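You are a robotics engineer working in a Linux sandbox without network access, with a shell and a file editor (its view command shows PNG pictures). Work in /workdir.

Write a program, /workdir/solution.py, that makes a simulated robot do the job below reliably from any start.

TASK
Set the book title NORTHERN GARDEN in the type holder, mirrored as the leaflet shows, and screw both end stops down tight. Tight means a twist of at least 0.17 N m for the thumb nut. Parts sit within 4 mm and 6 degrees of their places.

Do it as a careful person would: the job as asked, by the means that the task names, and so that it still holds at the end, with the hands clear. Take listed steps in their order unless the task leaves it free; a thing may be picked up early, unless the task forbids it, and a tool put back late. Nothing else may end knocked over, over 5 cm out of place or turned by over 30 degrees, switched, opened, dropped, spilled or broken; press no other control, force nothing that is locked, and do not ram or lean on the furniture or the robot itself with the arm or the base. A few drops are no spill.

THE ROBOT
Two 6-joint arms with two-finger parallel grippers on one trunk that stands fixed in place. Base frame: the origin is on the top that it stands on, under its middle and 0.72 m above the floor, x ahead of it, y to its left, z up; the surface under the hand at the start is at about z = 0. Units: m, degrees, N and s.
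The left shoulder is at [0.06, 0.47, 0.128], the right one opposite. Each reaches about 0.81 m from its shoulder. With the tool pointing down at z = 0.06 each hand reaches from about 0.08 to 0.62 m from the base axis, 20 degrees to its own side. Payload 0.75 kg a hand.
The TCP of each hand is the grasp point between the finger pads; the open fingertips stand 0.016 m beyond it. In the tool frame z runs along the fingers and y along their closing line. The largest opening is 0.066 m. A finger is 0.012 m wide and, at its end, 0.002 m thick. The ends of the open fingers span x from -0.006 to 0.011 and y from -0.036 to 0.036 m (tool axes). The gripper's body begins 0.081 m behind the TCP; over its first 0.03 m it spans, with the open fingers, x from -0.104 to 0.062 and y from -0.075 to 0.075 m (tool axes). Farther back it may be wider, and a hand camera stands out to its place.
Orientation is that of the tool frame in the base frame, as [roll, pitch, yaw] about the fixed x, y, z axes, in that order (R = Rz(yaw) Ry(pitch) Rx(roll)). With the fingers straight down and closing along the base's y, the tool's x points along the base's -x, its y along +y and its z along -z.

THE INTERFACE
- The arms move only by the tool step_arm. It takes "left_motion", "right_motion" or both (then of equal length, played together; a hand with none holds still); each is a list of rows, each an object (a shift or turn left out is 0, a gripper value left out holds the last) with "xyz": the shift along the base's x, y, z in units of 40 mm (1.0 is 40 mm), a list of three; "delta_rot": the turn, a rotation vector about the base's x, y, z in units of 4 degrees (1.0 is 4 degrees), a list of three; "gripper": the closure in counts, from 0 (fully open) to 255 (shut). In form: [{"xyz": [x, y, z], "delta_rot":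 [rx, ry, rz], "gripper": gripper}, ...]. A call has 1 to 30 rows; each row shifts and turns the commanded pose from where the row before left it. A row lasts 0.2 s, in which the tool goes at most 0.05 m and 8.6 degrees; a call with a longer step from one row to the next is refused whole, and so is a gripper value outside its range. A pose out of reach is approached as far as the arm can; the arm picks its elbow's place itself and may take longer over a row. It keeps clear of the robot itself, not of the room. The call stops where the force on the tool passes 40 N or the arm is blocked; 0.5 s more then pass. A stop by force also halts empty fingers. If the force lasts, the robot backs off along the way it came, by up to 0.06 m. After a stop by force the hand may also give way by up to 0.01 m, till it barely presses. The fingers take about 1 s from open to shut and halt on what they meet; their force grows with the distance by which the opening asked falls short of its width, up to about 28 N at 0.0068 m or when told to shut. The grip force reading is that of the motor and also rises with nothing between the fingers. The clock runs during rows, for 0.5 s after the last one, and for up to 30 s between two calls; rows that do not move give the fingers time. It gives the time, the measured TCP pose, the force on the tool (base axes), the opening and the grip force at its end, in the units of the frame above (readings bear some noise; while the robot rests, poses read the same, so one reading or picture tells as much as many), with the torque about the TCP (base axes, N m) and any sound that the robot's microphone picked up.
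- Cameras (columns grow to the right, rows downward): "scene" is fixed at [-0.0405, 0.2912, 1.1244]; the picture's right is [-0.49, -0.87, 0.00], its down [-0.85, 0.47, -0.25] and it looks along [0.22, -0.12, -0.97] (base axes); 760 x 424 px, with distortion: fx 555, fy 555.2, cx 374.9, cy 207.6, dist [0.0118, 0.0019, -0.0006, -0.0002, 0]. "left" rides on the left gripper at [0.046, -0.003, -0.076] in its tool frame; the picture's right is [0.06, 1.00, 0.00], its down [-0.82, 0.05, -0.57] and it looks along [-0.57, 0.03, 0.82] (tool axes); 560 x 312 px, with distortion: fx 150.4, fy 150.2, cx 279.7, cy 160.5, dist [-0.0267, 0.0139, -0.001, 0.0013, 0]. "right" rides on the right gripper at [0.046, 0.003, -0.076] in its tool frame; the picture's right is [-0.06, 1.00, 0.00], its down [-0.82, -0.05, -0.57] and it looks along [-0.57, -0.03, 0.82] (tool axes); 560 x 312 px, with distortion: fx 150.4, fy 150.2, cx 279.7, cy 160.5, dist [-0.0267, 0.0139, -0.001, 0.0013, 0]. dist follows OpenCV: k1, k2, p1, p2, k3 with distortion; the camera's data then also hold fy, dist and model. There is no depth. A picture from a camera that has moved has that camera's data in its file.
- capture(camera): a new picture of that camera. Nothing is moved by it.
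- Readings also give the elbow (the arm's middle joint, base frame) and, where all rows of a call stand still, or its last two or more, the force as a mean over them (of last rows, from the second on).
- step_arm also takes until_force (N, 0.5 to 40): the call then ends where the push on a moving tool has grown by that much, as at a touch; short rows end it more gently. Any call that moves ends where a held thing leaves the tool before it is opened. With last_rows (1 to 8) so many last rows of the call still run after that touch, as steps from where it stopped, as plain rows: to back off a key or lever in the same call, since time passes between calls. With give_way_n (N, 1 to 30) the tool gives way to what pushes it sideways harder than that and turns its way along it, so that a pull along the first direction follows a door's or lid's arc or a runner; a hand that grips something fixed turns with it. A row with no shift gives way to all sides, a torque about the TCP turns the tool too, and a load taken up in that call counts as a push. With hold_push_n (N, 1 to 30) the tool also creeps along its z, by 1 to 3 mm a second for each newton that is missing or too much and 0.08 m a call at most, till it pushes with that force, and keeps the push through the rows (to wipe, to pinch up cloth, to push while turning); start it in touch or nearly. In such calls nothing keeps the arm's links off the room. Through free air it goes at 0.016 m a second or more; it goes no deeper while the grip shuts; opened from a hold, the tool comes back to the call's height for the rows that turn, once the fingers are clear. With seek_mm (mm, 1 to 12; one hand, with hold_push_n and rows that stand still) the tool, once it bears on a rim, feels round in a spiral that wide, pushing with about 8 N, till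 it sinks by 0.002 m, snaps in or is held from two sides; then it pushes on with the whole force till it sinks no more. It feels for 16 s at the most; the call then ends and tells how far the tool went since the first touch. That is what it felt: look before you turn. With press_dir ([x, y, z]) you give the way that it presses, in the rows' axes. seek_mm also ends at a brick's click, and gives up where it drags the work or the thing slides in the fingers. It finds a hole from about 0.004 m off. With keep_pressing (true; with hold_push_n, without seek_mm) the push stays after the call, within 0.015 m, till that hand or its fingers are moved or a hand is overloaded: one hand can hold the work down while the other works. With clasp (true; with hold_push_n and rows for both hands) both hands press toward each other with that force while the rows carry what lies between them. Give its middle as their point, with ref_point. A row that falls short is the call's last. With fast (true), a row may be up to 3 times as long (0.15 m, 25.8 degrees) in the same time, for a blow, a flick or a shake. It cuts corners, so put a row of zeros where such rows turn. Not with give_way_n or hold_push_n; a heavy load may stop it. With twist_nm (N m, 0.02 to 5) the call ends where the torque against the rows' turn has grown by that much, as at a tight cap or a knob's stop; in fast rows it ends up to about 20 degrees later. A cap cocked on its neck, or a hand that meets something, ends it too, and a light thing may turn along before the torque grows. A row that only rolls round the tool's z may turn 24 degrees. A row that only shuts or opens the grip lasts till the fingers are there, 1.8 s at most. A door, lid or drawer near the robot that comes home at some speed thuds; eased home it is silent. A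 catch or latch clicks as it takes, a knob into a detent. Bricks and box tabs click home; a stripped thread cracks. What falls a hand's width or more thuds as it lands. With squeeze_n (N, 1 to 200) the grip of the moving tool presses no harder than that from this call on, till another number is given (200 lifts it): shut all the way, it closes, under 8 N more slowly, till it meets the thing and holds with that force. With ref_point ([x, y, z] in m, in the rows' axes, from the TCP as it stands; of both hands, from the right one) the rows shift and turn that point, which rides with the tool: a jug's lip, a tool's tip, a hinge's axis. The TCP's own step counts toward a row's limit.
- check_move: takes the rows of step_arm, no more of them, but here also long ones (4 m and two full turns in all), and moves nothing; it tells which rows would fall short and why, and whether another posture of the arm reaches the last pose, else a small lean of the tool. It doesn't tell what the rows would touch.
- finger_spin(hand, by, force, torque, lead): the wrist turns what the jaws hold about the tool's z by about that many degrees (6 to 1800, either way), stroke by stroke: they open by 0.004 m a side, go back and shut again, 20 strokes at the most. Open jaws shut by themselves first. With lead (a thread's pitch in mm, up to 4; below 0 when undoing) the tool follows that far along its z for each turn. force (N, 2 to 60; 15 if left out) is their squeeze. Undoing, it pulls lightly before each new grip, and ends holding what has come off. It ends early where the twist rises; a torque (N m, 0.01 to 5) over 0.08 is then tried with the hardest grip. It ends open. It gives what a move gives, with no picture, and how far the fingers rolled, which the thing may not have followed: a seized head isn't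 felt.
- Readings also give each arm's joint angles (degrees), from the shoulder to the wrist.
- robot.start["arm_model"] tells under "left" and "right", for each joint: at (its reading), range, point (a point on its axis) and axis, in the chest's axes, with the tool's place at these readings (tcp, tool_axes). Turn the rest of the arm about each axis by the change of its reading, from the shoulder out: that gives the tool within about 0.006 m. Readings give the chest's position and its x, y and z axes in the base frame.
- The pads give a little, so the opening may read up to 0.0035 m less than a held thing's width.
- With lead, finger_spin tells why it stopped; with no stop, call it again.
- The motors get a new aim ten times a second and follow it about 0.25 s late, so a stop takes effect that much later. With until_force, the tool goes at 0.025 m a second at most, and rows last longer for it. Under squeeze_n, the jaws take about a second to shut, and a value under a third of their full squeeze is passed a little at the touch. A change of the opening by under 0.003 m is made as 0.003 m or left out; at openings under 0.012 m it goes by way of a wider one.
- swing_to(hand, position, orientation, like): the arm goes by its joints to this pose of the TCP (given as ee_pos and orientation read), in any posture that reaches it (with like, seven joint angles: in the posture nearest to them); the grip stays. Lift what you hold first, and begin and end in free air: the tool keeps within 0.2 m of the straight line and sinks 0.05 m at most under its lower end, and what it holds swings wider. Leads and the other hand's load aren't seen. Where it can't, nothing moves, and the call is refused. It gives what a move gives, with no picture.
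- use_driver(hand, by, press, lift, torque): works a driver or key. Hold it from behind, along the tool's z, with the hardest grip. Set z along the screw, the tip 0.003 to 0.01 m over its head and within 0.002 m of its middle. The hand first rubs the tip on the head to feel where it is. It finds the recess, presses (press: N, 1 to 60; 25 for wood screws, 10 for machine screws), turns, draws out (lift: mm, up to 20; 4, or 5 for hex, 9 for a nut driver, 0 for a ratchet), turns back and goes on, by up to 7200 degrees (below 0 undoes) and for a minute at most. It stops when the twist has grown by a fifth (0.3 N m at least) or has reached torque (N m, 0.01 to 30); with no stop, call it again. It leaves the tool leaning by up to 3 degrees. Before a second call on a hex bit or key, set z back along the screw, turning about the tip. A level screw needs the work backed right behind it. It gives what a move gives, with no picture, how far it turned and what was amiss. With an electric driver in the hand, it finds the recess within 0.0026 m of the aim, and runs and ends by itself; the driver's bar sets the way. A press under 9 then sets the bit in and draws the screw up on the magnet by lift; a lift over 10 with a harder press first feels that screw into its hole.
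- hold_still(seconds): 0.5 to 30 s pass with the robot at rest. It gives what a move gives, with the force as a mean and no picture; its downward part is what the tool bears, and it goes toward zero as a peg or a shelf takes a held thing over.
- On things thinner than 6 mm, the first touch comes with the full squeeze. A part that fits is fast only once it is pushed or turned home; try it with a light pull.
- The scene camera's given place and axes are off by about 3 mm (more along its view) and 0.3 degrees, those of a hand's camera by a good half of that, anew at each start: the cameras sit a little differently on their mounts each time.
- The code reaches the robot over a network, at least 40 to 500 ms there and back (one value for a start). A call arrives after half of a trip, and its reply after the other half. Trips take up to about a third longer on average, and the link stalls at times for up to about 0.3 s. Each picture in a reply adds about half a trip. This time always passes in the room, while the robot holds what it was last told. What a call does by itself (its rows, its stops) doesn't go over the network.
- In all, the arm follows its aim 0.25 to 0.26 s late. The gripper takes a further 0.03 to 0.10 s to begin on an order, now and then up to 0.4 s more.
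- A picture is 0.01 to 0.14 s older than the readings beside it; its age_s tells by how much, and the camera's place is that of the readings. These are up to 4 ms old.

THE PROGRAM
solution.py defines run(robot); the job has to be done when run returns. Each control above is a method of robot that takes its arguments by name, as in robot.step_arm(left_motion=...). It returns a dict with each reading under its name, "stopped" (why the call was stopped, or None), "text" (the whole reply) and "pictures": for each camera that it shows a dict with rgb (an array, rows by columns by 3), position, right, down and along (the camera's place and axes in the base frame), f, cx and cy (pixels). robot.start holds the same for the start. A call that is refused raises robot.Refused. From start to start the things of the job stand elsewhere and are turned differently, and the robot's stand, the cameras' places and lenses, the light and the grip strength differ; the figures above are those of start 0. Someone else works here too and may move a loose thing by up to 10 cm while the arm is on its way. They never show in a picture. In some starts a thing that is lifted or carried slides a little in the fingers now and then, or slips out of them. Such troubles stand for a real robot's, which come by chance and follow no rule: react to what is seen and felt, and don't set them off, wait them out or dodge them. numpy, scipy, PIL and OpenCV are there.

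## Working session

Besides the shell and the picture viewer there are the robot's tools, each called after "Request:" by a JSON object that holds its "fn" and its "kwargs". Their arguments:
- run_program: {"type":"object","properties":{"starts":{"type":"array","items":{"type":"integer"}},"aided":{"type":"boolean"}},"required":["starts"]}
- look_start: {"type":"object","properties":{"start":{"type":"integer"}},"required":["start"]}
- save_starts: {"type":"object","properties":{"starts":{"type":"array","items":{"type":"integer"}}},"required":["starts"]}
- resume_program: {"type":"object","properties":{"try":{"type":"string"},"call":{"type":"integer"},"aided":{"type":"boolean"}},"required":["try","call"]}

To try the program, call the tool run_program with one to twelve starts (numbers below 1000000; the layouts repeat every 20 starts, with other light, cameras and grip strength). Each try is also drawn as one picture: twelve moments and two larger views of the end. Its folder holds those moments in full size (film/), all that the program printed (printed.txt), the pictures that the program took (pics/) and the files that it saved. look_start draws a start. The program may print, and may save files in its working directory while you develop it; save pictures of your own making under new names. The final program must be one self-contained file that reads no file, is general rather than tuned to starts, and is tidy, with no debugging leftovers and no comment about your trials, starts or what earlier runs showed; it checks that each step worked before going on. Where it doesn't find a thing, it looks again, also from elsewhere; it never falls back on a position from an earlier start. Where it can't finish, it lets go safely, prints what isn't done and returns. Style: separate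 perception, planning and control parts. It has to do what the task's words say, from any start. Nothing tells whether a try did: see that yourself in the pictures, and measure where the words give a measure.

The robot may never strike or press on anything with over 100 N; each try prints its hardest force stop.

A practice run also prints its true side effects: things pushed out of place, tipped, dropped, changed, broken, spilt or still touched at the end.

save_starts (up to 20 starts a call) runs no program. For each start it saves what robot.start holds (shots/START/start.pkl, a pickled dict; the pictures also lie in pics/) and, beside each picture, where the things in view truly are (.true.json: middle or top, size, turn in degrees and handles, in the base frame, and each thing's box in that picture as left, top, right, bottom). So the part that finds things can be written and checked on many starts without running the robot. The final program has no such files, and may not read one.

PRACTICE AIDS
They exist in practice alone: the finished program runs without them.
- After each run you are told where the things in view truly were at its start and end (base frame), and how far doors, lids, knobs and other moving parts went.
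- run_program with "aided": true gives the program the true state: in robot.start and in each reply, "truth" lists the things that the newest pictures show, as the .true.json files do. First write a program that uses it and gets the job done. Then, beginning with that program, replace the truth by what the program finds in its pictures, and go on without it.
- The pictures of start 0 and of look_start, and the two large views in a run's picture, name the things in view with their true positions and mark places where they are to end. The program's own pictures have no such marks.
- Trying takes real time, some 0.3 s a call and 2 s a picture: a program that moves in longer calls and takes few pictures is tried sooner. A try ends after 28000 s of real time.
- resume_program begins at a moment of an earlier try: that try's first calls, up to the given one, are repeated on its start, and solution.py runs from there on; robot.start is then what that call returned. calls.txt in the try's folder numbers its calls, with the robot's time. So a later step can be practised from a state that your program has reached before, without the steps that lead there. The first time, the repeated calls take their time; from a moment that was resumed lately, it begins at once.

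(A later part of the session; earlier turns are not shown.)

```bash
cd /workdir; sed -n 262,298p src/d_view.py; cat src/e_world.py
```

```text
    def read(self, view, camera, place):
        """The letter near a place: its name, pose, correlation and lead over the next best."""
        offsets = np.arange(-self.HALF - self.SHIFT, self.HALF + self.SHIFT + 1.0)
        x, y = np.meshgrid(offsets, offsets)
        patch = view.sample(view.project(apply(inverse(camera), np.stack([x, y, 0 * x], axis=2) + place))).mean(axis=2)
        size = 2 * self.HALF + 1
        windows = np.lib.stride_tricks.sliding_window_view(patch, (size, size)).reshape(-1, size * size)
        contrast = np.sqrt(np.maximum(windows ** 2 @ self.masks.T - (windows @ self.masks.T) ** 2, 15.0 ** 2))
        scores = np.max([windows @ faces.T for faces in self.faces], axis=0) / contrast
        window, kind = np.unravel_index(scores.argmax(), scores.shape)
        ranks = np.sort(scores.max(axis=0).reshape(len(LETTERS), -1).max(axis=1))
        row, column = np.array(divmod(window, 2 * self.SHIFT + 1)) - self.SHIFT
        name, yaw = self.kinds[kind]
        return name, frame(place[0] + column, place[1] + row, place[2] - LETTER_HEIGHT, yaw), ranks[-1], ranks[-1] - ranks[-2]


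class Finder:
    """Proposes things that stand on the tray in one picture."""

    def __init__(self, view, camera, reader):
        self.view, self.camera, self.back, self.reader = view, camera, inverse(camera), reader

    def top_view(self, z, known=None):
        """The picture as a map of the plane at height z, one pixel to the mm."""
        eye = self.camera[:3, 3]
        offsets = np.arange(-1.0, 1.0, 1 / (1.15 * (eye[2] - z)))[:, None] * 1.15 * (eye[2] - z)
        x, y = np.broadcast_arrays(eye[0] + offsets.T, eye[1] + offsets)
        places = np.stack([x, y, np.full(x.shape, z)], axis=2)
        pixels = self.view.project(apply(self.back, places))
        valid = self.view.clear(pixels) & (np.hypot(offsets, offsets.T) < 1.15 * (eye[2] - z))
        if known is not None:
            valid &= self.view.sample(pixels, known) == 0
        return places, self.view.sample(pixels), valid

    def holders(self):
        """Sightings of the holder at the poses that would fit a pair of red dots."""


class Thing:
    """A part with its pose in its parent: the room (None), the holder or a hand."""

    def __init__(self, shape):
        self.shape, self.name = shape, shape.name
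        self.parent, self.anchor, self.slot = None, np.eye(4), None
        self.seen, self.missed, self.sharpest = 1, 0, np.inf


class Hand:
    """What is known of one arm: its readings, and where its errors sit in the filter."""

    # Joint offsets, sag of shoulder and elbow, the foot's place, a drift, the camera's mount.
    ERRORS = np.r_[[2.0 * DEG] * 6, [1.0 * DEG] * 2, [3.0] * 3, [0.5] * 3, [0.15 * DEG] * 3, [2.0] * 3, [0.2 * DEG] * 3]
    DRIFT, MOUNT = slice(11, 17), slice(17, 23)

    def __init__(self, start, side, first):
        self.side, self.chain = side, Chain(start, side)
        self.slot = slice(first, first + len(self.ERRORS))
        self.mount = inverse(read_pose(start, side)) @ View.given_pose(start["pictures"][side])
        self.fingers = [Thing(finger_shape(sign)) for sign in (1, -1)]
        self.last_look, self.knows_holder = None, False
        self.note(start)

    def note(self, reply):
        self.read = read_pose(reply, self.side)
        joints = np.radians(reply[self.side + "_joint angles"])[Chain.USED]
        exact = self.chain.solve(self.read, joints)
        self.joints = joints if exact is None else exact
        self.opening = 1000 * reply[self.side + "_grip_width"]
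        self.force = np.array(reply[self.side + "_ft_force"])
        self.torque = np.array(reply[self.side + "_ft_torque"])


class World:
    """A Kalman filter over the arms' errors and the poses of all things seen so far."""

    VAGUE = 6.0    # a thing whose place is less certain than this could be taken for another

    def __init__(self, start):
        self.hands = {side: Hand(start, side, k * len(Hand.ERRORS)) for k, side in enumerate(SIDES)}
        self.state = np.zeros(2 * len(Hand.ERRORS))
        self.spread = np.diag(np.r_[Hand.ERRORS, Hand.ERRORS] ** 2)
        self.things, self.holder, self.reader = [], None, GlyphReader()
        self.ground = []    # places at which parts stood at first
        self.census = collections.Counter()    # how many parts of each name there were at first
        self.lost = []      # names and last places of parts that have gone missing
        self.taken = []     # places at which something unknown was felt

    # ------------------------------------------------------------------ poses

    def tool(self, hand, joints):
        """Where the tool truly is at these read joints, and its motion for each joint."""
        errors = self.state[hand.slot]
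        joints = joints + errors[:6]
        joints[1:3] += errors[6:8] * self.levers(hand, joints)
        pose, motions = hand.chain.forward(joints)
        shift = frame(*errors[8:11])
        return shift @ pose @ step(errors[Hand.DRIFT]), adjoint(shift) @ motions

    @staticmethod
    def levers(hand, joints):
        pose, motions = hand.chain.forward(joints)
        return (adjoint(frame(*-pose[:3, 3])) @ motions)[2, 1:3] / 400 + [1.0, 0.7]

    def located(self, item):
        """The pose of a hand or thing, and its motion about the origin for each state entry."""
        slopes = np.zeros((6, len(self.state)))
        if item is None:
            return np.eye(4), slopes
        if isinstance(item, Hand):
            pose, motions = self.tool(item, item.joints)
            slopes[:, item.slot][:, :17] = np.c_[motions, motions[:, 1:3] * self.levers(item, item.joints),
                                                 np.eye(6)[:, :3], adjoint(pose)]
            return pose, slopes
        pose, slopes = self.located(item.parent)
        return self.attached(pose @ item.anchor, slopes, item.slot)

    def attached(self, pose, slopes, slot):
        if slot is not None:
            slopes = slopes.copy()
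            slopes[:, slot] += adjoint(pose)
            pose = pose @ step(self.state[slot])
        return pose, slopes

    def camera(self, hand):
        pose, slopes = self.located(hand)
        first = hand.slot.start
        return self.attached(pose @ hand.mount, slopes, slice(first + Hand.MOUNT.start, first + Hand.MOUNT.stop))

    def pose(self, item, within=None):
        return inverse(self.located(within)[0]) @ self.located(item)[0]

    def relative(self, camera, thing):
        """A thing's pose in the camera's frame, and its motion in its own axes."""
        pose, slopes = self.located(thing)
        return inverse(camera[0]) @ pose, adjoint(inverse(pose)) @ (slopes - camera[1])

    def doubt(self, camera, thing):
        """How uncertain a thing's place is, as seen from the camera."""
        slopes = self.relative(camera, thing)[1][:2]
        return np.sqrt(np.linalg.eigvalsh(slopes @ self.spread @ slopes.T)[-1])

    def scene(self, without=None):
        """The shapes and poses of the things that are not in a hand."""
        return [(t.shape, self.pose(t)) for t in self.things if t is not without and not isinstance(t.parent, Hand)]

    # ------------------------------------------------------------------ bookkeeping

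    def put(self, thing, parent, anchor, spread):
        """Enters a thing, or says anew where it is in its parent."""
        if thing.slot is None:
            thing.slot = slice(len(self.state), len(self.state) + 6)
            self.state, self.spread = np.pad(self.state, (0, 6)), np.pad(self.spread, (0, 6))
        if thing not in self.things:
            self.things.append(thing)
        thing.parent, thing.anchor, thing.missed = parent, anchor, 0
        self.state[thing.slot] = self.spread[thing.slot, :] = self.spread[:, thing.slot] = 0
        self.spread[thing.slot, thing.slot] = spread
        return thing

    def turn(self, thing, angle):
        """Counts a symmetric part as turned by an angle under which it looks the same."""
        change = adjoint(frame(yaw=-angle))
        thing.anchor = thing.anchor @ frame(yaw=angle)
        self.state[thing.slot] = change @ self.state[thing.slot]
        self.spread[thing.slot, :] = change @ self.spread[thing.slot, :]
        self.spread[:, thing.slot] = self.spread[:, thing.slot] @ change.T

    def loosen(self, thing, spread):
        self.spread[thing.slot, thing.slot] += spread

    def forget(self, thing):
        self.lost.append((thing.shape.upright.name, self.pose(thing)[:3, 3]))
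        keep = np.r_[:thing.slot.start, thing.slot.stop:len(self.state)]
        self.state, self.spread = self.state[keep], self.spread[np.ix_(keep, keep)]
        self.things.remove(thing)
        for other in self.things:
            if other.slot.start > thing.slot.start:
                other.slot = slice(other.slot.start - 6, other.slot.stop - 6)
        thing.slot = None

    def loose(self, name=None):
        """The parts that stand on the tray."""
        return [t for t in self.things if t.parent is None and t is not self.holder and name in (None, t.name)]

    def fallen(self):
        return [t for t in self.loose() if t.shape is not t.shape.upright]

    def missing(self):
        return self.census - collections.Counter(thing.shape.upright.name for thing in self.things)

    def held(self, hand):
        return next((t for t in self.things if t.parent is hand), None)

    def age(self, hand):
        """The arm's drift is renewed with the way it has come since it last looked."""
        if hand.last_look is not None:
            way = difference(hand.read, hand.last_look)
            kept = np.exp(-(np.linalg.norm(way[:3]) + 100 * np.linalg.norm(way[3:]) + 3) / 150)
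            entries = np.arange(hand.slot.start, hand.slot.stop)[Hand.DRIFT]
            self.state[entries] *= kept
            self.spread[entries, :] *= kept
            self.spread[:, entries] *= kept
            self.spread[entries, entries] += (1 - kept ** 2) * Hand.ERRORS[Hand.DRIFT] ** 2
        hand.last_look = hand.read

    # ------------------------------------------------------------------ looking

    def observe(self, hand, picture, discover=False):
        """Takes in a picture; gives the sightings of all things that were in view."""
        exact = hand.chain.solve(View.given_pose(picture) @ inverse(hand.mount), hand.joints)
        if exact is not None:
            hand.joints, hand.read = exact, hand.chain.forward(exact)[0]
        self.age(hand)
        view = self.view = View(picture)
        for finger, sign in zip(hand.fingers, (1, -1)):
            finger.parent, finger.anchor = hand, frame(y=sign * hand.opening / 2)
            view.block(apply(self.relative(self.camera(hand), finger)[0], finger.shape.hull))
        for thing in self.things:
            if thing.parent is None:
                self.loosen(thing, spreads(0.03, 0.03, 0, 0, 0, 0.02))
        if not hand.knows_holder or self.holder.missed:
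            self.spot_holder(hand, view)
        sightings = self.match(hand, view, self.things + ([] if self.held(hand) else hand.fingers))
        self.update(hand, {t: s for t, s in sightings.items() if self.good(s)})
        again = self.match(hand, view, [t for t in self.things if not self.good(sightings.get(t))], wide=True)
        self.update(hand, {t: s for t, s in again.items() if self.good(s)})
        sightings.update(again)
        for thing, sighting in sightings.items():
            if self.good(sighting):
                thing.seen, thing.missed = thing.seen + 1, 0
            elif sighting.plain and sighting.quality < 0.75 * self.least(thing):
                thing.missed += 1
        for thing in self.loose():
            if thing.missed >= min(thing.seen, 2):
                self.forget(thing)
                discover = True
            elif thing.name in LETTERS and self.good(sightings.get(thing)):
                self.read_again(hand, thing, sightings[thing])
        if discover:
            sightings.update(self.discover(hand, view))
        return sightings

    @staticmethod
    def least(thing):
        return 0.3 if thing.name.startswith("fallen") else {"holder": 0.42, "stop": 0.42, SPACER: 0.38}.get(thing.name, 0.53)

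    def good(self, sighting):
        return sighting is not None and sighting.quality > self.least(sighting.shape)

    def match(self, hand, view, things, wide=False):
        camera = self.camera(hand)
        places = {t: self.relative(camera, t) for t in self.things + hand.fingers}
        sightings = {}
        for thing in things:
            relative, slopes = places[thing]
            if self.doubt(camera, thing) > self.VAGUE:
                continue
            near = [(t.shape, places[t][0]) for t in self.things if t is not thing and
                    (self.holder in (t, thing) or t.parent is hand or np.linalg.norm((places[t][0] - relative)[:3, 3]) < 75)]
            sighting = Sighting(view, thing.shape, relative, near)
            if not sighting.usable or (thing is not self.holder and sighting.share < 0.3):
                continue
            spread = slopes @ self.spread @ slopes.T + spreads(0.25, 0.25, 0.1, 0.1, 0.1, 0.2)
            if wide:
                spread += self.upset(thing)
            sighting.search(spread)
            sighting = Sighting(view, thing.shape, sighting.relative, [
                (shape, sighting.relative @ inverse(relative) @ pose) for shape, pose in near if not wide] or near)
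            if sighting.usable:
                sightings[thing] = sighting.refine(2 * spread)
        return sightings

    def upset(self, thing):
        """How far a thing may have shifted unnoticed."""
        if isinstance(thing.parent, Hand):
            return spreads(0.3, 2, 2, 6, 0.5, 0.5)
        if thing.parent is not None:
            return spreads(0.3, 1.5, 0, 0, 0, 1)
        return spreads(4, 4, 0, 0, 0, 2) if thing is self.holder else spreads(2.5, 2.5, 0, 0, 0, 5)

    def update(self, hand, sightings):
        """An iterated Kalman step; a thing that disagrees with the rest is taken to have shifted."""
        prior, doubted = self.state.copy(), set()
        while sightings:
            self.state = prior.copy()
            for _ in range(3):
                camera = self.camera(hand)
                stiffness, pull, strain = np.zeros_like(self.spread), np.zeros_like(prior), {}
                for thing, sighting in sightings.items():
                    relative, slopes = self.relative(camera, thing)
                    own_stiffness, own_pull, cost = sighting.equations(relative)
                    stiffness += slopes.T @ own_stiffness @ slopes
                    pull += slopes.T @ own_pull
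                    if thing.slot is not None and thing not in doubted:
                        own = self.spread[thing.slot, thing.slot] + spreads(*[0.15] * 6)
                        change = (self.state - prior)[thing.slot]
                        strain[thing] = cost - sighting.cost + change @ np.linalg.solve(own, change)
                posterior = np.linalg.solve(np.eye(len(prior)) + self.spread @ stiffness, self.spread)
                self.state = prior + posterior @ (pull + stiffness @ (self.state - prior))
            worst = max(strain, key=strain.get, default=None)
            if worst is None or strain[worst] < 60:
                self.spread = (posterior + posterior.T) / 2
                return
            doubted.add(worst)
            self.loosen(worst, self.upset(worst))

    def read_again(self, hand, thing, sighting):
        """Checks a letter's name whenever it is seen better than before."""
        if sighting.share > 0.9 and sighting.grain < 0.85 * thing.sharpest:
            thing.sharpest = sighting.grain
            place = apply(self.pose(thing), (0, 0, LETTER_HEIGHT))
            name, pose, score, _ = self.reader.read(sighting.view, self.camera(hand)[0], place)
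            turn = wrap(heading(pose) - heading(self.pose(thing)), np.pi if name in "HNO" else 2 * np.pi)
            if score > 0.8 and (name != thing.name or abs(turn) > 30 * DEG):
                thing.shape, thing.name = LETTERS[name], name
                self.put(thing, None, pose, spreads(1.5, 1.5, 0, 0, 0, 5))

    def spot_holder(self, hand, view):
        """Looks for the holder anywhere in the picture, by way of its dots."""
        finder = Finder(view, self.camera(hand)[0], self.reader)
        best = max((s for s in finder.holders() if s.quality > 0.5 and s.share > 0.25), key=lambda s: s.quality, default=None)
        if best is not None:
            if self.holder is None or self.holder.missed:
                self.holder = self.enter(self.holder or Thing(SHAPES["holder"]), finder.camera @ best.relative)
            self.update(hand, {self.holder: best})
            hand.knows_holder = True

    def discover(self, hand, view):
        """Enters the parts in the picture that are not known yet."""
        camera = self.camera(hand)[0]
        finder, found = Finder(view, camera, self.reader), {}
        doubts = {thing: self.doubt(self.camera(hand), thing) for thing in self.loose()}
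        known = np.zeros_like(view.blocked)
        for thing in self.things:
            corners = apply(inverse(camera) @ self.pose(thing), thing.shape.corners)
            if corners[:, 2].max() > 25:
                cv2.fillConvexPoly(known, cv2.convexHull(np.clip(view.project(corners), -3000, 3000).astype(np.int32)), 1)
        for sighting in sorted(finder.parts(known), key=lambda s: -s.quality):
            shape, pose = sighting.shape, camera @ sighting.relative
            twin = any(thing.name == shape.name and np.linalg.norm((self.pose(thing) - pose)[:2, 3]) < 3 * doubt
                       for thing, doubt in doubts.items())
            possible = shape.name in LETTERS or shape.name in self.missing() or not self.census
            if possible and not twin and room(self.scene(), apply(pose, shape.boxes.mean(axis=1))).min() > 5:
                found[self.enter(Thing(shape), pose)] = sighting
        self.update(hand, found)
        return found

    def enter_fallen(self, name, pose):
        """Enters a part in any posture; one that seems to lie flat on the tray is taken to do so."""
        shape = FALLEN[name]
        up, middle = pose[:3, :3] @ shape.upright.nearest_rest(pose)[1], apply(pose, shape.middle)
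        flat = frame(*middle) @ step(np.r_[0, 0, 0, np.cross(up, Z)]) @ frame(*-middle) @ pose
        gap = apply(flat, shape.corners)[:, 2].min() - TRAY
        if up[2] > np.cos(9 * DEG) and abs(gap) < 3.5:
            pose = raised(flat, -gap)
        self.put(Thing(shape), None, pose, spreads(1, 1, 1, 3, 3, 3)).seen = 2

    def enter(self, thing, pose):
        return self.put(thing, None, frame(*pose[:2, 3], TRAY, heading(pose)), spreads(30, 30, 0, 0, 0, 15))
```

```bash
cd /workdir; cat src/f_plan.py src/g_arm.py
```

```text
# ============================================================================ planning

ROWS = {1: "NORTHERN", -1: SPACER + "GARDEN"[::-1] + SPACER}   # far and near row, each from its closed end
TRAVEL = 112.0        # height of the TCP at which a held part clears everything
GRIP_DEPTH = 8.5
STROKE = 100.0        # degrees; the fingers stay clear of the stop's upright
TWIST = 0.28          # N m as read, which holds some friction of the wrist
ROW_NAMES = {1: "far", -1: "near"}
SYMMETRIC = "HNO" + SPACER
NEEDED = collections.Counter([*"".join(ROWS.values())] + ["stop", "nut"] * len(ROWS))
SPARES = set(LETTERS) - set(NEEDED)


def viewpoints(side, sweep):
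    """Poses from which a hand's camera covers its half of the table; each sweep has other ones."""
    sign = 1 if side == "left" else -1
    x, y, z = ((0, 0, 120), (-25, 60, 100), (20, -45, 105))[sweep % 3]
    grid = [(240, 70), (300, 40), (360, 50), (360, 280), (300, 280), (240, 280), (180, 280), (180, 110)]
    return [pointing_down(x + along, sign * (y + across), z) for along, across in grid]


def parking(side):
    return pointing_down(250, 330 if side == "left" else -330, 200)


def slots():
    """Row, place in the row, name and distance from the closed end of each sort, in order."""
    for row, names in ROWS.items():
        ends = np.cumsum([SHAPES[name].width for name in names])
        for index, name in enumerate(names):
            yield row, index, name, ends[index] - SHAPES[name].width / 2


def seat(row, distance):
    """The pose in the holder of a sort whose middle is that far from the row's closed end."""
    return frame(row * ROW_OFFSET, row * (distance - ROW_END), ROW_FLOOR)


def stud(row, height):
    """A pose on a row's stud, turned as its end stop must be."""
    return frame(row * ROW_OFFSET, row * STUD_OFFSET, height, 0 if row > 0 else np.pi)


def grasp(shape, yaw, row):
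    """The tool's pose on a part that is meant for a row."""
    if shape.name == "nut":
        return pointing_down(0, 0, NUT_HEIGHT - 8 + FINGER_TIP, yaw)
    along, tips = (-14.0, 2.0) if shape.name == "stop" else (2.0 * row, shape.height - GRIP_DEPTH)
    return pointing_down(0, along, tips + FINGER_TIP, yaw) @ frame(-PAD_MIDDLE)


def grasps(shape, row):
    return [grasp(shape, yaw, row) for yaw in (90 * DEG, -90 * DEG)]


def strayed(pose, home):
    return np.linalg.norm((pose - home)[:2, 3]) > 30 or abs(wrap(heading(pose) - heading(home))) > 18 * DEG


def spare_turn(shape, pose, goal):
    """The turn under which a standing part looks the same and faces most like its goal."""
    turn = wrap(heading(goal) - heading(pose))
    return turn if shape.name == "nut" else np.pi * (shape.name in SYMMETRIC and abs(turn) > 90 * DEG)


def widest_opening(scene, tool, grip):
    """How far the jaws can open at a grasp without meeting another thing; 0 if there is no room."""
    return next((min(grip + extra, 66) for extra in (16, 11, 6) if room(scene, apply(tool, finger_bulk(grip + extra))).min() > 2), 0)


def pitched(degrees):
    """The tool's turn about its closing line that lowers the camera's side."""
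    return tipped(0, -degrees)


def stations(place, azimuth, close):
    """Tool poses from which the camera sees a place from one side, the best first."""
    for turn, (pitch, radius, height) in itertools.product((0, 20, -20, 40, -40), ((22, 35, 42), (22, 35, 58), (0, 65, 68))
                                                           if close else ((0, 45, 85),)):
        way = azimuth + turn * DEG
        yield pointing_down(*place + (radius * np.cos(way), radius * np.sin(way), height), way + np.pi) @ pitched(pitch)


class Space:
    """Where there is room for the hand and for a part, with that part taken out of the scene."""

    PITCHES = (-32, 42)   # beyond these the hand's body comes too near the tray

    def __init__(self, world, thing=None):
        self.scene, self.hull = world.scene(thing), cv2.boxPoints(cv2.minAreaRect(np.array(world.ground, np.float32)))
        self.fixed = [entry for entry in self.scene if entry[0].name == "holder"]
        self.shape, self.taken = thing.shape.upright if thing else None, world.taken

    def beyond(self, point):
        """How far a point lies outside the area where the parts stood; other things may be there."""
        return -cv2.pointPolygonTest(self.hull, (point[0], point[1]), True)

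    def outreach(self, tool):
        """How far the hand stands out of that area, low down."""
        corners = apply(tool, list(itertools.product((-104, 62), (-75, 75), (-81, -130))))
        return max(0, *(self.beyond(corner) - 25 - 0.7 * corner[2] for corner in corners))

    def bears(self, shape, pose):
        """Whether a part could lie in that pose: on something, and not within it."""
        points = apply(pose, np.r_[shape.corners, shape.points])
        lowest = points[:, 2].min()
        return lowest > -5 and min(lowest - TRAY, room(self.scene, points).min()) < 4.5 < room(self.scene, apply(pose, shape.middle))

    def holds_hand(self, tool, opening):
        points = apply(tool, hand_bulk(opening))
        return points[:, 2].min() > TRAY + 15 and room(self.scene, points).min() > 10

    def places(self, spacing, cost):
        """Free places among the parts, the cheapest and roomiest first."""
        left, top, width, height = cv2.boundingRect(self.hull)
        places = np.array([(x, y, TRAY + 4) for x in range(left, left + width, spacing) for y in range(top, top + height, spacing)
                           if self.beyond((x, y)) <= 0 and all(np.hypot(*place - (x, y)) > 35 for place in self.taken)])
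        spare = room(self.scene, places) - np.linalg.norm(np.ptp(self.shape.corners, axis=0)[:2]) / 2
        places, spare = places[spare > 2, :2], spare[spare > 2]
        return places[np.argsort(cost(places) + 15 * np.maximum(15 - spare, 0))]

    def admits(self, stand, hold, grip):
        """Whether the held part can be set down in that pose and let go."""
        return (room(self.scene, apply(stand, self.shape.corners)).min() > 4 and widest_opening(self.scene, stand @ hold, grip) > 0
                and self.holds_hand(stand @ hold, grip + 12))

    def rest(self, hold):
        """The best posture in which the part can be let go from a hold: its rank, the lean, and the tool's pitches."""
        options = [(9, 0, 0, 0)]
        for rank, axis in self.shape.rests:
            x, _, z = -axis @ hold[:3, :3]
            level = np.arctan2(x, z) / DEG
            pitch = np.clip(level, *self.PITCHES)
            lean = np.arccos(min(x * np.sin(pitch * DEG) + z * np.cos(pitch * DEG), 1)) / DEG
            if lean < self.shape.lean:
                options.append((rank, lean, pitch, level))
        return min(options)

    def stand(self, hold, pitch, place, yaw):
        """The pose of the held part when it touches the tray at a place."""
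        pose = pointing_down(0, 0, 0, yaw) @ pitched(pitch) @ inverse(hold)
        return frame(*place - apply(pose, self.shape.middle)[:2], TRAY - apply(pose, self.shape.corners)[:, 2].min()) @ pose

    def pinches(self, pose, worst=2):
        """The holds on the part in a pose from which it can be set down at that rank or better.

        Each comes with its cost, its width and the opening for it, the cheapest first.
        """
        floor, options = min(apply(pose, self.shape.corners)[:, 2].min(), TRAY), []
        for (middle, axis, grip), sign, pitch, depth in itertools.product(
                self.shape.handles, (1, -1), (0, -14, 14, -25, 25, 36, *self.PITCHES), (2, -3)):
            across = sign * pose[:3, :3] @ axis
            if abs(across[2]) > 0.6:
                continue
            tool, ahead = frame(*apply(pose, middle)), np.cross(Z, across) / np.hypot(*across[:2])
            tool[:3, :3] = np.c_[ahead, across, np.cross(ahead, across)]
            tool = tool @ pitched(pitch) @ frame(-PAD_MIDDLE, 0, depth - FINGER_TIP)
            hold, fingers = inverse(pose) @ tool, apply(tool, finger_bulk(grip + 7))
            rank, lean, last_pitch, _ = self.rest(hold)
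            if (rank > worst or fingers[:, 2].min() < floor + 1.5 or room(self.fixed + [(self.shape, pose)], fingers).min() < 1
                    or not self.holds_hand(tool, grip + 16)):
                continue
            opening = widest_opening(self.scene, tool, grip)
            cost = (300 * rank + 2 * lean + 0.8 * abs(pitch) + 0.3 * abs(last_pitch) + 0.5 * max(pitch, 0) - 5 * depth
                    + 100 * abs(across[2]) + 8 * self.outreach(tool) + (5 * (grip + 16 - opening) if opening else 700))
            options.append((cost, hold, grip, opening or grip + 7))
        return sorted(options, key=lambda option: option[0])


class Planner:
    """Chooses arms, grasps and places. Of two arms that would do, the one at work is preferred."""

    def __init__(self, world, arms, active):
        self.world, self.arms, self.active = world, sorted(arms, key=lambda arm: arm is not active), active

    def tour(self, place, azimuths, close):
        """The arm that can look at a place from the most sides, and its poses for that."""
        space, tours = Space(self.world), []
        for arm in self.arms:
            poses = [next((pose for pose in stations(place, azimuth, close) if space.outreach(pose) <= 25
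                           and room(space.scene, apply(pose, finger_bulk(66))).min() > 10
                           and space.holds_hand(pose, 66) and arm.reaches(pose)), None) for azimuth in azimuths]
            tours.append((arm, sorted((pose for pose in poses if pose is not None), key=lambda pose: arm.solve(pose)[5],
                                      reverse=bool(arm.hand.joints[5] > 0))))
        return max(tours, key=lambda tour: len(tour[1]))

    def routes(self, start, goal, holds):
        """The arms and grasps that can take a part from one pose to another, each with its cost."""
        for arm, hold in itertools.product(self.arms, holds):
            tools = [start @ hold, goal @ hold]
            if all(arm.reaches(tool) for tool in tools):
                reach = sum(np.linalg.norm(tool[:2, 3] - arm.chain.shoulder[:2]) for tool in tools)
                yield reach + 100 * abs(arm.solve(tools[1])[5]) + 60 * (arm is not self.active), arm, hold

    def deliveries(self, thing, pose, goal, row):
        """The arms and grasps that can take a standing part from a pose straight to its goal."""
        scene, shape = self.world.scene(thing), thing.shape.upright
        pose = pose @ frame(yaw=spare_turn(shape, pose, goal))
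        return self.routes(pose, goal, [hold for hold in grasps(shape, row) if widest_opening(scene, pose @ hold, shape.grip)])

    def choice(self, name, goal, row):
        """The part, arm and grasp that serve best to bring a part of that name to the goal, or None."""
        options = [(cost, thing, arm, hold) for thing in self.world.loose(name)
                   for cost, arm, hold in self.deliveries(thing, self.world.pose(thing), goal, row)]
        return min(options, key=lambda option: option[0])[1:] if options else None

    def stretch(self, places):
        """How far the farther arm has to reach to each place."""
        return np.max([np.linalg.norm(places - arm.chain.shoulder[:2], axis=1) for arm in self.arms], axis=0)

    def shift(self, thing, cost=None, useful=None):
        """An arm, a pinch and a pose to set the part down in that leave it better off, or None.

        Places are tried in the order of `cost`. If the part then stands, `useful` tells whether
        that pose will do; if it does not, it must be fit for tipping up.
        """
        space, pose = Space(self.world, thing), self.world.pose(thing)
        places = space.places(8, cost) if cost else space.places(20, lambda places: np.linalg.norm(places - pose[:2, 3], axis=1))
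        pinches = ((arm, pinch) for pinch in space.pinches(pose) for arm in self.arms if arm.reaches(pose @ pinch[1]))
        for arm, (_, hold, grip, opening) in itertools.islice(pinches, 12):
            rank, _, pitch, level = space.rest(hold)
            idle = 0 < space.shape.nearest_rest(pose)[0] <= rank
            for place, turn in itertools.product(places[:25], sorted(range(-150, 181, 30), key=abs)[idle:]):
                yaw = heading(pose @ hold @ DOWN) + turn * DEG
                stand, settled = (space.stand(hold, angle, place, yaw) for angle in (pitch, level))
                if space.outreach(stand @ hold) or not space.admits(stand, hold, grip) or not arm.reaches(stand @ hold):
                    continue
                if self.can_tip(arm, space, raised(settled, -2), rank) if rank else not useful or useful(settled):
                    trace("--- shift", thing.name, arm.side, pose[:3, 3], pose[2, :3], "rank", rank, "pitch", np.arcsin(-(pose @ hold)[2, 0]) / DEG, pitch, level, "open", grip, opening, "to", place, turn)
                    return arm, (hold, grip, opening), stand
        return None

    @staticmethod
    def can_tip(arm, space, pose, rank):
        """Whether the arm could tip a part further from that pose, also if it came to lie a little turned."""
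        return any(all(arm.reaches(moved(pose @ hold, [0, 0, 0, 0, 0, turn * DEG])) for turn in (10, -10))
                   for cost, hold, _, _ in space.pinches(pose, rank - 1)[:4] if cost < 300 * rank + 200)

    def resting_place(self, arm, thing):
        """A pose on the tray, near by, in which the arm can leave the part that it holds, or None."""
        space, hold = Space(self.world, thing), self.world.pose(arm.hand, thing)
        places = space.places(10, lambda places: np.linalg.norm(places - arm.chain.shoulder[:2], axis=1)
                              + 2 * np.linalg.norm(places - arm.pose[:2, 3], axis=1))
        stands = (space.stand(hold, space.rest(hold)[2], place, heading(arm.pose @ DOWN) + turn * DEG)
                  for turn in (0, 45, -45, 90, -90) for place in places)
        return next((stand for stand in stands if space.admits(stand, hold, arm.hand.opening) and arm.reaches(stand @ hold)), None)


# ============================================================================ control


class Trouble(Exception):
    """A step did not work out."""


class Arm:
    """Moves one hand to true poses, allowing for the sag and the friction of its joints."""

    SLACK = np.radians([0.17, 1.0, 0.47, 0.13, 0.17, 0.17])
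    SCATTER = np.radians([0.04, 0.15, 0.08, 0.08, 0.08, 0.05])
    SWING = 76.0 * DEG    # a wider swing of the shoulder would bring the arm too near the trunk
    BEND = 20.0 * DEG     # a straighter wrist would have to spin

    def __init__(self, robot, world, side):
        self.robot, self.world, self.side = robot, world, side
        self.hand = world.hands[side]
        self.chain, self.stopped, self.refused = self.hand.chain, None, []
        self.command = self.chain.solve(pointing_down(*self.hand.read[:3, 3] + [0, 0, 8]), self.hand.joints)

    @property
    def pose(self):
        return self.world.tool(self.hand, self.hand.joints)[0]

    def solve(self, goal, near=None):
        """Joint readings at which the tool is truly at the goal, or None."""
        return self.chain.solve(goal, self.chain.guess(goal) if near is None else near, lambda q: self.world.tool(self.hand, q))

    def reaches(self, goal):
        """Whether the tool can get to the goal from above, with the joints clear of their ends."""
        low, high = self.chain.range.T + np.radians([2, 3, 8, 2, 2, 2]) * [[1], [-1]]
        high[0], low[4] = self.SWING, self.BEND
        if np.linalg.norm(goal[:2, 3] - self.chain.shoulder[:2]) < 110 or any(
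                np.linalg.norm(difference(goal, pose) / [30, 30, 90, 0.3, 0.3, 0.5]) < 1 for pose in self.refused):
            return False
        for height in (0, max(TRAVEL - goal[2, 3], 0)):
            joints = self.solve(raised(goal, height))
            if joints is None or (joints < low).any() or (joints > high).any():
                return False
        return True

    def balance(self, joints):
        """The command under which the joints would rest there without friction."""
        pose, motions = self.chain.forward(joints)
        shoulder, elbow = (adjoint(frame(*-pose[:3, 3])) @ motions)[2, 1:3] / 400
        return joints + np.radians([0, 1.45 * shoulder - 0.5 * elbow, 0.5 * elbow, 0, 0, 0])

    def note(self, reply):
        self.hand.note(reply)
        self.reply, self.stopped = reply, reply["stopped"]
        if self.stopped:
            self.command = self.hand.joints
        elif "out of reach" in reply["text"]:
            self.command, self.stopped = self.balance(self.hand.joints), "out of reach"

    def send(self, commands, opening=None, **options):
        rows, last = [], self.chain.forward(self.command)[0]
        for command in commands:
            pose = self.chain.forward(command)[0]
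            change, last = difference(pose, last), pose
            count = int(max(1, np.ceil(np.linalg.norm(change[:3]) / 48), np.ceil(np.linalg.norm(change[3:]) / (8.4 * DEG))))
            rows += [{"xyz": (change[:3] / count / 40).tolist(), "delta_rot": (change[3:] / count / 4 / DEG).tolist()}
                     for _ in range(count)]
        if opening is not None:
            rows[0]["gripper"] = self.counts(opening)
        self.command = commands[-1]
        for first in range(0, len(rows), 30):
            self.note(self.robot.step_arm(**{self.side + "_motion": rows[first:first + 30]}, **options))
            if self.stopped:
                break

    def route(self, poses, speed):
        """Joint readings along straight lines through the poses, a row apart."""
        path, last = [self.hand.joints], self.pose
        for goal in poses:
            start = path[-1]
            end = self.solve(goal, start if np.linalg.norm(difference(goal, last) / [60, 60, 60, 0.3, 0.3, 0.3]) < 2 else None)
            if end is None:
                raise Trouble("a place is out of reach")
            way = goal[:3, 3] - last[:3, 3]
            turn = abs((end - start)[[0, 5]] @ self.chain.axes[[0, 5], 2]) + np.linalg.norm(goal[:3, 2] - last[:3, 2])
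            count = int(np.ceil(max(np.linalg.norm(way) / speed, turn / min(7.5 * DEG, speed * DEG), 1)))
            for share in np.arange(1, count) / count:
                joints = start + share * (end - start)
                between = self.world.tool(self.hand, joints)[0]
                between[:3, 3] = last[:3, 3] + share * way
                exact = self.solve(between, joints)
                path.append(joints if exact is None else exact)
            path.append(end)
            last = goal
        return path

    def follow(self, poses, speed=30.0, free=True, opening=None):
        """Goes through the poses at `speed` mm a row. Where a free move ends tells where the command lies."""
        path = self.route(poses, speed)
        senses = np.clip(np.diff(path, axis=0) / (0.03 * DEG), -1, 1)
        commands = [self.balance(joints) + sense * self.SLACK for joints, sense in zip(path, [senses[0], *senses])]
        self.send(commands + commands[-1:] * 3, opening)
        if free and not self.stopped:
            self.command = self.command - 0.8 * (path[-1] - self.hand.joints)

    def error(self, goal, tolerance):
        """The way to the goal in the tool's axes, in units of the tolerance (mm and degrees)."""
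        return difference(inverse(self.pose) @ goal, np.eye(4)) / (np.array(tolerance) * [1, 1, 1, DEG, DEG, DEG])

    def settle(self, goal, tolerance, tries=6):
        """Corrects the pose in free air, with as few joints as will do."""
        scale = np.array(tolerance) * [1, 1, 1, DEG, DEG, DEG]
        for _ in range(tries):
            error = self.error(goal, tolerance)
            if np.abs(error).max() < 1:
                return True
            start = self.hand.joints
            pose, motions = self.world.tool(self.hand, start)
            slopes = adjoint(inverse(pose)) @ motions / scale[:, None]
            options = []
            for used in itertools.product((1, 0), repeat=6):
                change = np.linalg.lstsq(slopes * used, error, rcond=None)[0] * used
                options.append((np.sum((slopes @ change - error) ** 2) + np.sum((slopes * self.SCATTER * used) ** 2), change))
            change = min(options[:-1], key=lambda option: option[0])[1]
            sense = np.sign(change)
            self.send([self.balance(start + change) + sense * self.SLACK] * 4)
            if self.stopped or self.hand.force[2] > 18:
                return False
            miss = start + change - self.hand.joints
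            stuck = (sense != 0) & ((self.hand.joints - start) * sense < 0.25 * np.abs(change))
            self.command = self.command - np.where(stuck, sense * np.maximum(np.abs(miss), 0.3 * self.SLACK), 0.8 * miss)
        return np.abs(self.error(goal, tolerance)).max() < 1

    def travel(self, goal, opening=None):
        """Up, across and down to the goal."""
        here = self.pose
        way = [raised(pose, TRAVEL - pose[2, 3]) for pose in (here, goal) if pose[2, 3] < TRAVEL - 4]
        self.follow(way + [goal], opening=opening)
        if self.stopped == "out of reach":
            self.refused.append(goal)
        if self.stopped:
            raise Trouble("the arm was stopped on its way")

    def park(self):
        goal = parking(self.side)
        if np.linalg.norm((self.pose - goal)[:3, 3]) > 40:
            self.travel(goal)

    def rise(self):
        """Straight up to the travel height from anywhere, or as far as the arm gets."""
        count = int(max(TRAVEL - self.pose[2, 3], 0) // 8)
        self.note(self.robot.step_arm(**{self.side + "_motion": [{"xyz": [0, 0, 0.2]}] * count + [{"xyz": [0, 0, 0]}] * 2}))
        self.command = self.balance(self.hand.joints)

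    def grip(self, opening):
        self.send([self.command] * 3, opening)

    def roll(self, angle, rate, opening=None, sink=0.0, **options):
        """Sets the jaws, then turns the wrist clockwise by an angle at `rate` degrees a row."""
        count = int(np.ceil(abs(angle) / rate))
        axis = self.chain.forward(self.command)[0][:3, 2]
        rows = [] if opening is None else [{"gripper": self.counts(opening)}]
        rows += [{"xyz": (axis * sink / count / 40).tolist(), "delta_rot": (axis * angle / count / 4).tolist()}] * count
        turned = self.command + np.radians([0, 0, 0, 0, 0, angle * np.sign(self.chain.axes[5] @ self.chain.tool[:3, 2])])
        self.command = self.chain.solve(self.chain.forward(turned)[0] @ frame(z=sink), turned)
        self.note(self.robot.step_arm(**{self.side + "_motion": rows}, **options))

    @staticmethod
    def counts(opening):
        return int(np.clip(round(255 * (1 - opening / 66)), 0, 255))

    def look(self, discover=False):
        return self.world.observe(self.hand, self.robot.capture(camera=self.side)["pictures"][self.side], discover)
```

```bash
cd /workdir; sed -n 1,300p src/h_job.py
```

```text
class Delivery:
    """A held part on its way to a place in the holder. Offsets are poses relative to that place."""

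    def __init__(self, arm, thing, place):
        self.arm, self.world, self.thing, self.place = arm, arm.world, thing, place

    def tool(self, offset):
        return self.world.pose(self.world.holder) @ self.place @ offset @ self.world.pose(self.arm.hand, self.thing)

    @property
    def offset(self):
        return inverse(self.place) @ self.world.pose(self.thing, self.world.holder)

    def check_grip(self):
        if self.arm.hand.opening < self.thing.shape.grip - 4:
            raise Trouble("a part slipped out of the fingers")

    def look(self):
        self.check_grip()
        seen = self.arm.look()
        trace("  look", *(f"{t.name[:2]}{s.quality:.2f}" for t, s in seen.items() if t in (self.thing, self.world.holder)), difference(self.world.pose(self.thing, self.arm.hand), self.thing.anchor) / [1, 1, 1, DEG, DEG, DEG])
        if not self.world.good(seen.get(self.world.holder)):
            self.world.holder.missed = 1
            raise Trouble("the holder is not where it was")
        if not self.world.good(seen.get(self.thing)):
            raise Trouble("a part has shifted in the fingers")

    def bring(self, offset, height):
        """Carries the part to a safe height above the offset, and looks."""
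        self.arm.travel(self.tool(raised(offset, height)))
        self.look()
        self.arm.settle(self.tool(raised(offset, height - 3)), (2, 2, 6, 1, 1, 1.5))

    def aim(self, offset, tolerance):
        """Takes the part to just above the place, looks, and corrects."""
        self.arm.follow([self.tool(raised(offset, 1.5))], speed=6)
        self.look()
        self.arm.settle(self.tool(offset), tolerance, tries=8)
        self.report("aimed")
        return np.abs(self.arm.error(self.tool(offset), tolerance)).max() < 2

    def push(self, *offsets, speed=2.0):
        """Moves through the offsets as far as the holder allows; gives the height reached."""
        self.arm.follow([self.tool(offset) for offset in offsets], speed, free=False)
        self.check_grip()
        self.world.loosen(self.world.holder, spreads(0.5, 0.5, 0, 0, 0, 0.25))
        self.world.loosen(self.thing, spreads(0.1, 0.3, 0.3, 1, 0.3, 0.3))
        self.report("pushed")
        return self.offset[2, 3]

    def lift(self, height):
        self.arm.follow([raised(self.arm.pose, height - self.offset[2, 3])], speed=5)

    def release(self, spread):
        self.arm.follow([raised(self.arm.pose, 0.3)], free=False, opening=self.thing.shape.grip + 10)
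        self.world.put(self.thing, self.world.holder, self.place, spread)

    def inspect(self, height):
        """Lifts the hand off the part and makes sure, from up to three heights, that it sits in its place."""
        for way in (height, 12, 12):
            self.arm.follow([raised(self.arm.pose, way)], speed=8)
            seen = self.arm.look()
            self.report("left")
            trace("  quality", seen[self.thing].quality if self.thing in seen else None, self.world.pose(self.world.holder)[:2, 3], heading(self.world.pose(self.world.holder)) / DEG)
            if self.world.good(seen.get(self.thing)) and np.abs(self.offset[:3, 3]).max() < 3.5:
                return
        self.world.forget(self.thing)
        raise Trouble("a part does not sit in its place")

    def report(self, tag):
        trace(" ", tag, difference(self.offset, np.eye(4)) / [1, 1, 1, DEG, DEG, DEG], self.arm.hand.force, self.arm.stopped)


class Handler:
    """Finds the loose parts, takes them up and puts them down, and deals with those that fall."""

    def __init__(self, robot):
        self.world = World(robot.start)
        self.arms = {side: Arm(robot, self.world, side) for side in SIDES}
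        self.active, self.sweeps = self.arms["left"], 0
        self.stuck = set()    # fallen parts that there was no way to stand up
        self.homes = {}       # where the spare letters stood before a part fell near them

    @property
    def plan(self):
        return Planner(self.world, self.arms.values(), self.active)

    def use(self, arm):
        """Makes room for an arm."""
        for other in self.arms.values():
            if other is not arm:
                other.park()
        self.active = arm
        return arm

    # ------------------------------------------------------------------ finding

    def survey(self):
        """Looks over the whole table, yielding the arm after each picture."""
        self.sweeps += 1
        for arm in self.plan.arms:
            for pose in viewpoints(self.use(arm).side, self.sweeps - 1):
                if arm.reaches(pose):
                    self.get_bearings(arm)
                    arm.travel(pose, opening=66)
                    arm.look(discover=True)
                    yield arm

    def circle(self, place, first=0.0, close=False):
        """Looks at a place from four sides, yielding the arm after each picture."""
        arm, poses = self.plan.tour(place, first + np.arange(4) * np.pi / 2, close)
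        for pose in poses:
            self.use(arm).travel(pose, opening=66)
            arm.look(discover=True)
            yield arm

    def get_bearings(self, arm):
        """An arm that has not seen the holder yet first looks at its dots, from up to three places."""
        world, holder = self.world, self.world.holder
        if holder is not None and not arm.hand.knows_holder:
            dots = apply(world.pose(holder), (DOT_X, DOT_Y, 0))
            poses = (pointing_down(dots[0] + x, dots[1] + y * np.sign(arm.chain.shoulder[1] - dots[1]), 130)
                     for y in range(0, 300, 25) for x in (60, 90))
            for pose in itertools.islice((pose for pose in poses if arm.reaches(raised(pose, 60))), 3):
                if not arm.hand.knows_holder:
                    arm.travel(pose, opening=66)
                    arm.look(discover=True)

    def find_holder(self):
        def found():
            return self.world.holder is not None and not self.world.holder.missed

        if not found() and not any(found() for _ in self.survey()):
            raise Trouble("the holder is not to be seen")

    def search(self, name, place=None):
        """Looks for a part round a place, or everywhere; it may stand or have fallen over. Tells whether it is found."""
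        world, hunt, before = self.world, Hunt(name), set(self.world.loose(name))

        def stands(tour):
            for arm in tour:
                if any(thing.seen > 1 for thing in set(world.loose(name)) - before):
                    return True
                hunt.add(world.view, world.camera(arm.hand)[0], world.scene())
            return bool(set(world.loose(name)) - before)

        def credible(merit, pose, least):
            space, middle = Space(world), apply(pose, hunt.shape.middle)
            trace("  fitted" if least > 0.45 else "  candidate", middle, pose[2, :3], merit, space.bears(hunt.shape, pose))
            return merit > (least if space.beyond(middle) < 55 else 0.68) and (least < 0.45 or space.bears(hunt.shape, pose))

        if stands(self.survey() if place is None else self.circle(np.r_[place[:2], TRAY + 11])):
            return True
        places = hunt.places(np.mean(world.ground, axis=0), 480) if place is None else hunt.places(place, 150)
        places = [place for place in places if Space(world).beyond(place) < 130]
        for merit, pose in sorted(map(hunt.fit, places[:14]), key=lambda fit: -fit[0])[:4]:
            place = apply(pose, hunt.shape.middle)
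            if room(world.scene(), place) < 4 or not credible(merit, pose, 0.38):
                continue
            x, y = pose[:2, np.abs(pose[2, :3]).argmin()]
            if stands(self.circle(place, np.arctan2(y, x), close=True)):
                return True
            merit, pose = max((hunt.fit(place) for _ in range(3)), key=lambda fit: fit[0])
            if credible(merit, pose, 0.48):
                kind = name
                if name in LETTERS:
                    kind, pose = hunt.read(pose, {name} | (set(world.missing()) & set(LETTERS)))
                world.enter_fallen(kind, pose)
                if kind == name:
                    return True
        return False

    def gather(self):
        """Finds the parts that have gone missing, stands up those that have fallen, and puts spare ones back."""
        world = self.world
        for _ in range(16):
            fallen = [thing for thing in world.fallen() if thing not in self.stuck]
            world.lost = [entry for entry in world.lost if entry[0] in world.missing()]
            if fallen:
                if not self.shift(fallen[0]):
                    trace("STUCK", fallen[0].name, world.pose(fallen[0])[:3, 3], world.pose(fallen[0])[2, :3])
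                    self.stuck.add(fallen[0])
            elif world.lost:
                entry = world.lost[-1]
                trace("--- search", repr(entry[0]), entry[1])
                if not self.search(*entry):
                    self.search(entry[0])
                world.lost = [other for other in world.lost if other is not entry]
            elif self.homes:
                name, home = next(iter(self.homes.items()))
                for thing in world.loose(name)[:1]:
                    if strayed(world.pose(thing), home):
                        self.shift(thing, lambda places: np.linalg.norm(places - home[:2, 3], axis=1), lambda pose: not strayed(pose, home))
                del self.homes[name]

    # ------------------------------------------------------------------ taking

    def fetch(self, name, place, row):
        """Gives the delivery of a part of that name, which a hand then holds."""
        world = self.world
        self.find_holder()
        if not world.loose(name):
            self.stuck.clear()
            self.gather()
        if not world.loose(name):
            self.search(name)
            self.gather()
        if not world.loose(name):
            raise Trouble("the part is not to be found, or cannot be stood up")
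        goal = world.pose(world.holder) @ place
        if not self.plan.choice(name, goal, row):
            self.relay(name, goal, row)
        choice = self.plan.choice(name, goal, row)
        if not choice:
            raise Trouble("the part is out of reach")
        thing, arm, hold = choice
        trace("---", name, arm.side, world.pose(thing)[:2, 3])
        world.turn(thing, spare_turn(thing.shape, world.pose(thing), goal))
        grip = thing.shape.grip
        self.pick(self.use(arm), thing, hold, grip, widest_opening(world.scene(thing), world.pose(thing) @ hold, grip))
        return Delivery(arm, thing, place)

    def relay(self, name, goal, row):
        """Sets a part down where an arm that reaches the goal can take it."""
        world, plan = self.world, self.plan
        for thing in sorted(world.loose(name), key=lambda thing: np.linalg.norm((world.pose(thing) - goal)[:2, 3])):
            if self.shift(thing, lambda places: 4 * plan.stretch(places) + np.linalg.norm(places - world.pose(thing)[:2, 3], axis=1),
                          lambda pose: any(plan.deliveries(thing, pose, goal, row))):
                self.gather()
                return

    def shift(self, thing, cost=None, useful=None):
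        """Moves a part to a better place, tipping it toward upright; tells whether there was a way."""
        way = self.plan.shift(thing, cost, useful)
        if way:
            arm, pinch, stand = way
            self.pick(self.use(arm), thing, *pinch)
            self.put_down(arm, stand)
        return bool(way)

    def pick(self, arm, thing, hold, grip, opening):
        world, name = self.world, thing.name

        def above(height):
            pose = world.pose(thing)
            top = apply(pose, thing.shape.corners)[:, 2].max() + 1
            return raised(pose @ hold, top + height - apply(pose @ hold, finger_bulk(opening))[:, 2].min())

        def look():
            seen = arm.look(discover=True)
            trace("  see", seen[thing].quality if thing in seen else None)
            if not world.good(seen.get(thing)) or thing.name != name:
                if thing.name == name and thing.slot is not None:
                    world.forget(thing)
                raise Trouble("a part is not where it was")

        def fits():
            return widest_opening(world.scene(thing), world.pose(thing) @ hold, grip) >= opening

        fitted = fits()
        arm.travel(above(14), opening=opening)
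        look()
        if np.abs(arm.error(above(12), (2, 2, 7, 1, 1, 2))).max() > 1:
            arm.settle(above(9), (2, 2, 7, 1, 1, 2))
            look()
        if fitted and not fits():
            raise Trouble("another part is in the fingers' way")
        pose = world.pose(thing)
        arm.follow([pose @ hold], speed=6)
        arm.settle(pose @ hold, (1.0, 2, 1.2, 1, 1, 2), tries=3)
        trace("  grasp", arm.error(pose @ hold, [1] * 6), arm.hand.force)
        arm.grip(0)
        trace("  width", arm.hand.opening, grip)
        width = arm.hand.opening + PAD_GIVE
        on_its_side = name == SPACER and grip == SORT_LENGTH and abs(width - SPACER_HEIGHT) < abs(width - grip) - 0.2
        if on_its_side or abs(width - grip) > (2 if thing.shape is thing.shape.upright else 7):
            arm.grip(opening)
            world.forget(thing)
            if on_its_side and width > grip - 2:
                world.enter_fallen(name, pose @ frame(z=SORT_LENGTH / 2) @ tipped(0, 90) @ frame(z=-SPACER_HEIGHT / 2))
            raise Trouble("the fingers did not get the part as it was seen")
        world.put(thing, arm.hand, world.pose(thing, arm.hand), spreads(1.5, 0.7, 0.7, 1.5, 1, 2))

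    def put_down(self, arm, stand):
        """Sets the held part on the tray in a pose, and looks at it."""
        world, thing = self.world, self.world.held(arm.hand)
        arm.travel(raised(stand, 35) @ world.pose(arm.hand, thing))
        arm.look(discover=True)
        hold, grip = world.pose(arm.hand, thing), arm.hand.opening
        if grip < 6 or room(world.scene(), apply(stand, thing.shape.corners)).min() < 2:
            raise Trouble("a part has slipped, or its place is not free")
        arm.follow([raised(stand, 5) @ hold], speed=6)
        arm.follow([raised(stand, -1.5) @ hold], speed=2, free=False)
        trace("  put", arm.error(stand @ hold, [1] * 6), arm.hand.force, arm.hand.opening)
        if (arm.pose - stand @ hold)[2, 3] > 6:
            world.taken.append(apply(stand, thing.shape.middle)[:2])
            raise Trouble("something lies where a part was to be put")
        arm.follow([raised(arm.pose, 0.3)], free=False, opening=widest_opening(world.scene(), arm.pose, grip) or grip + 6)
```

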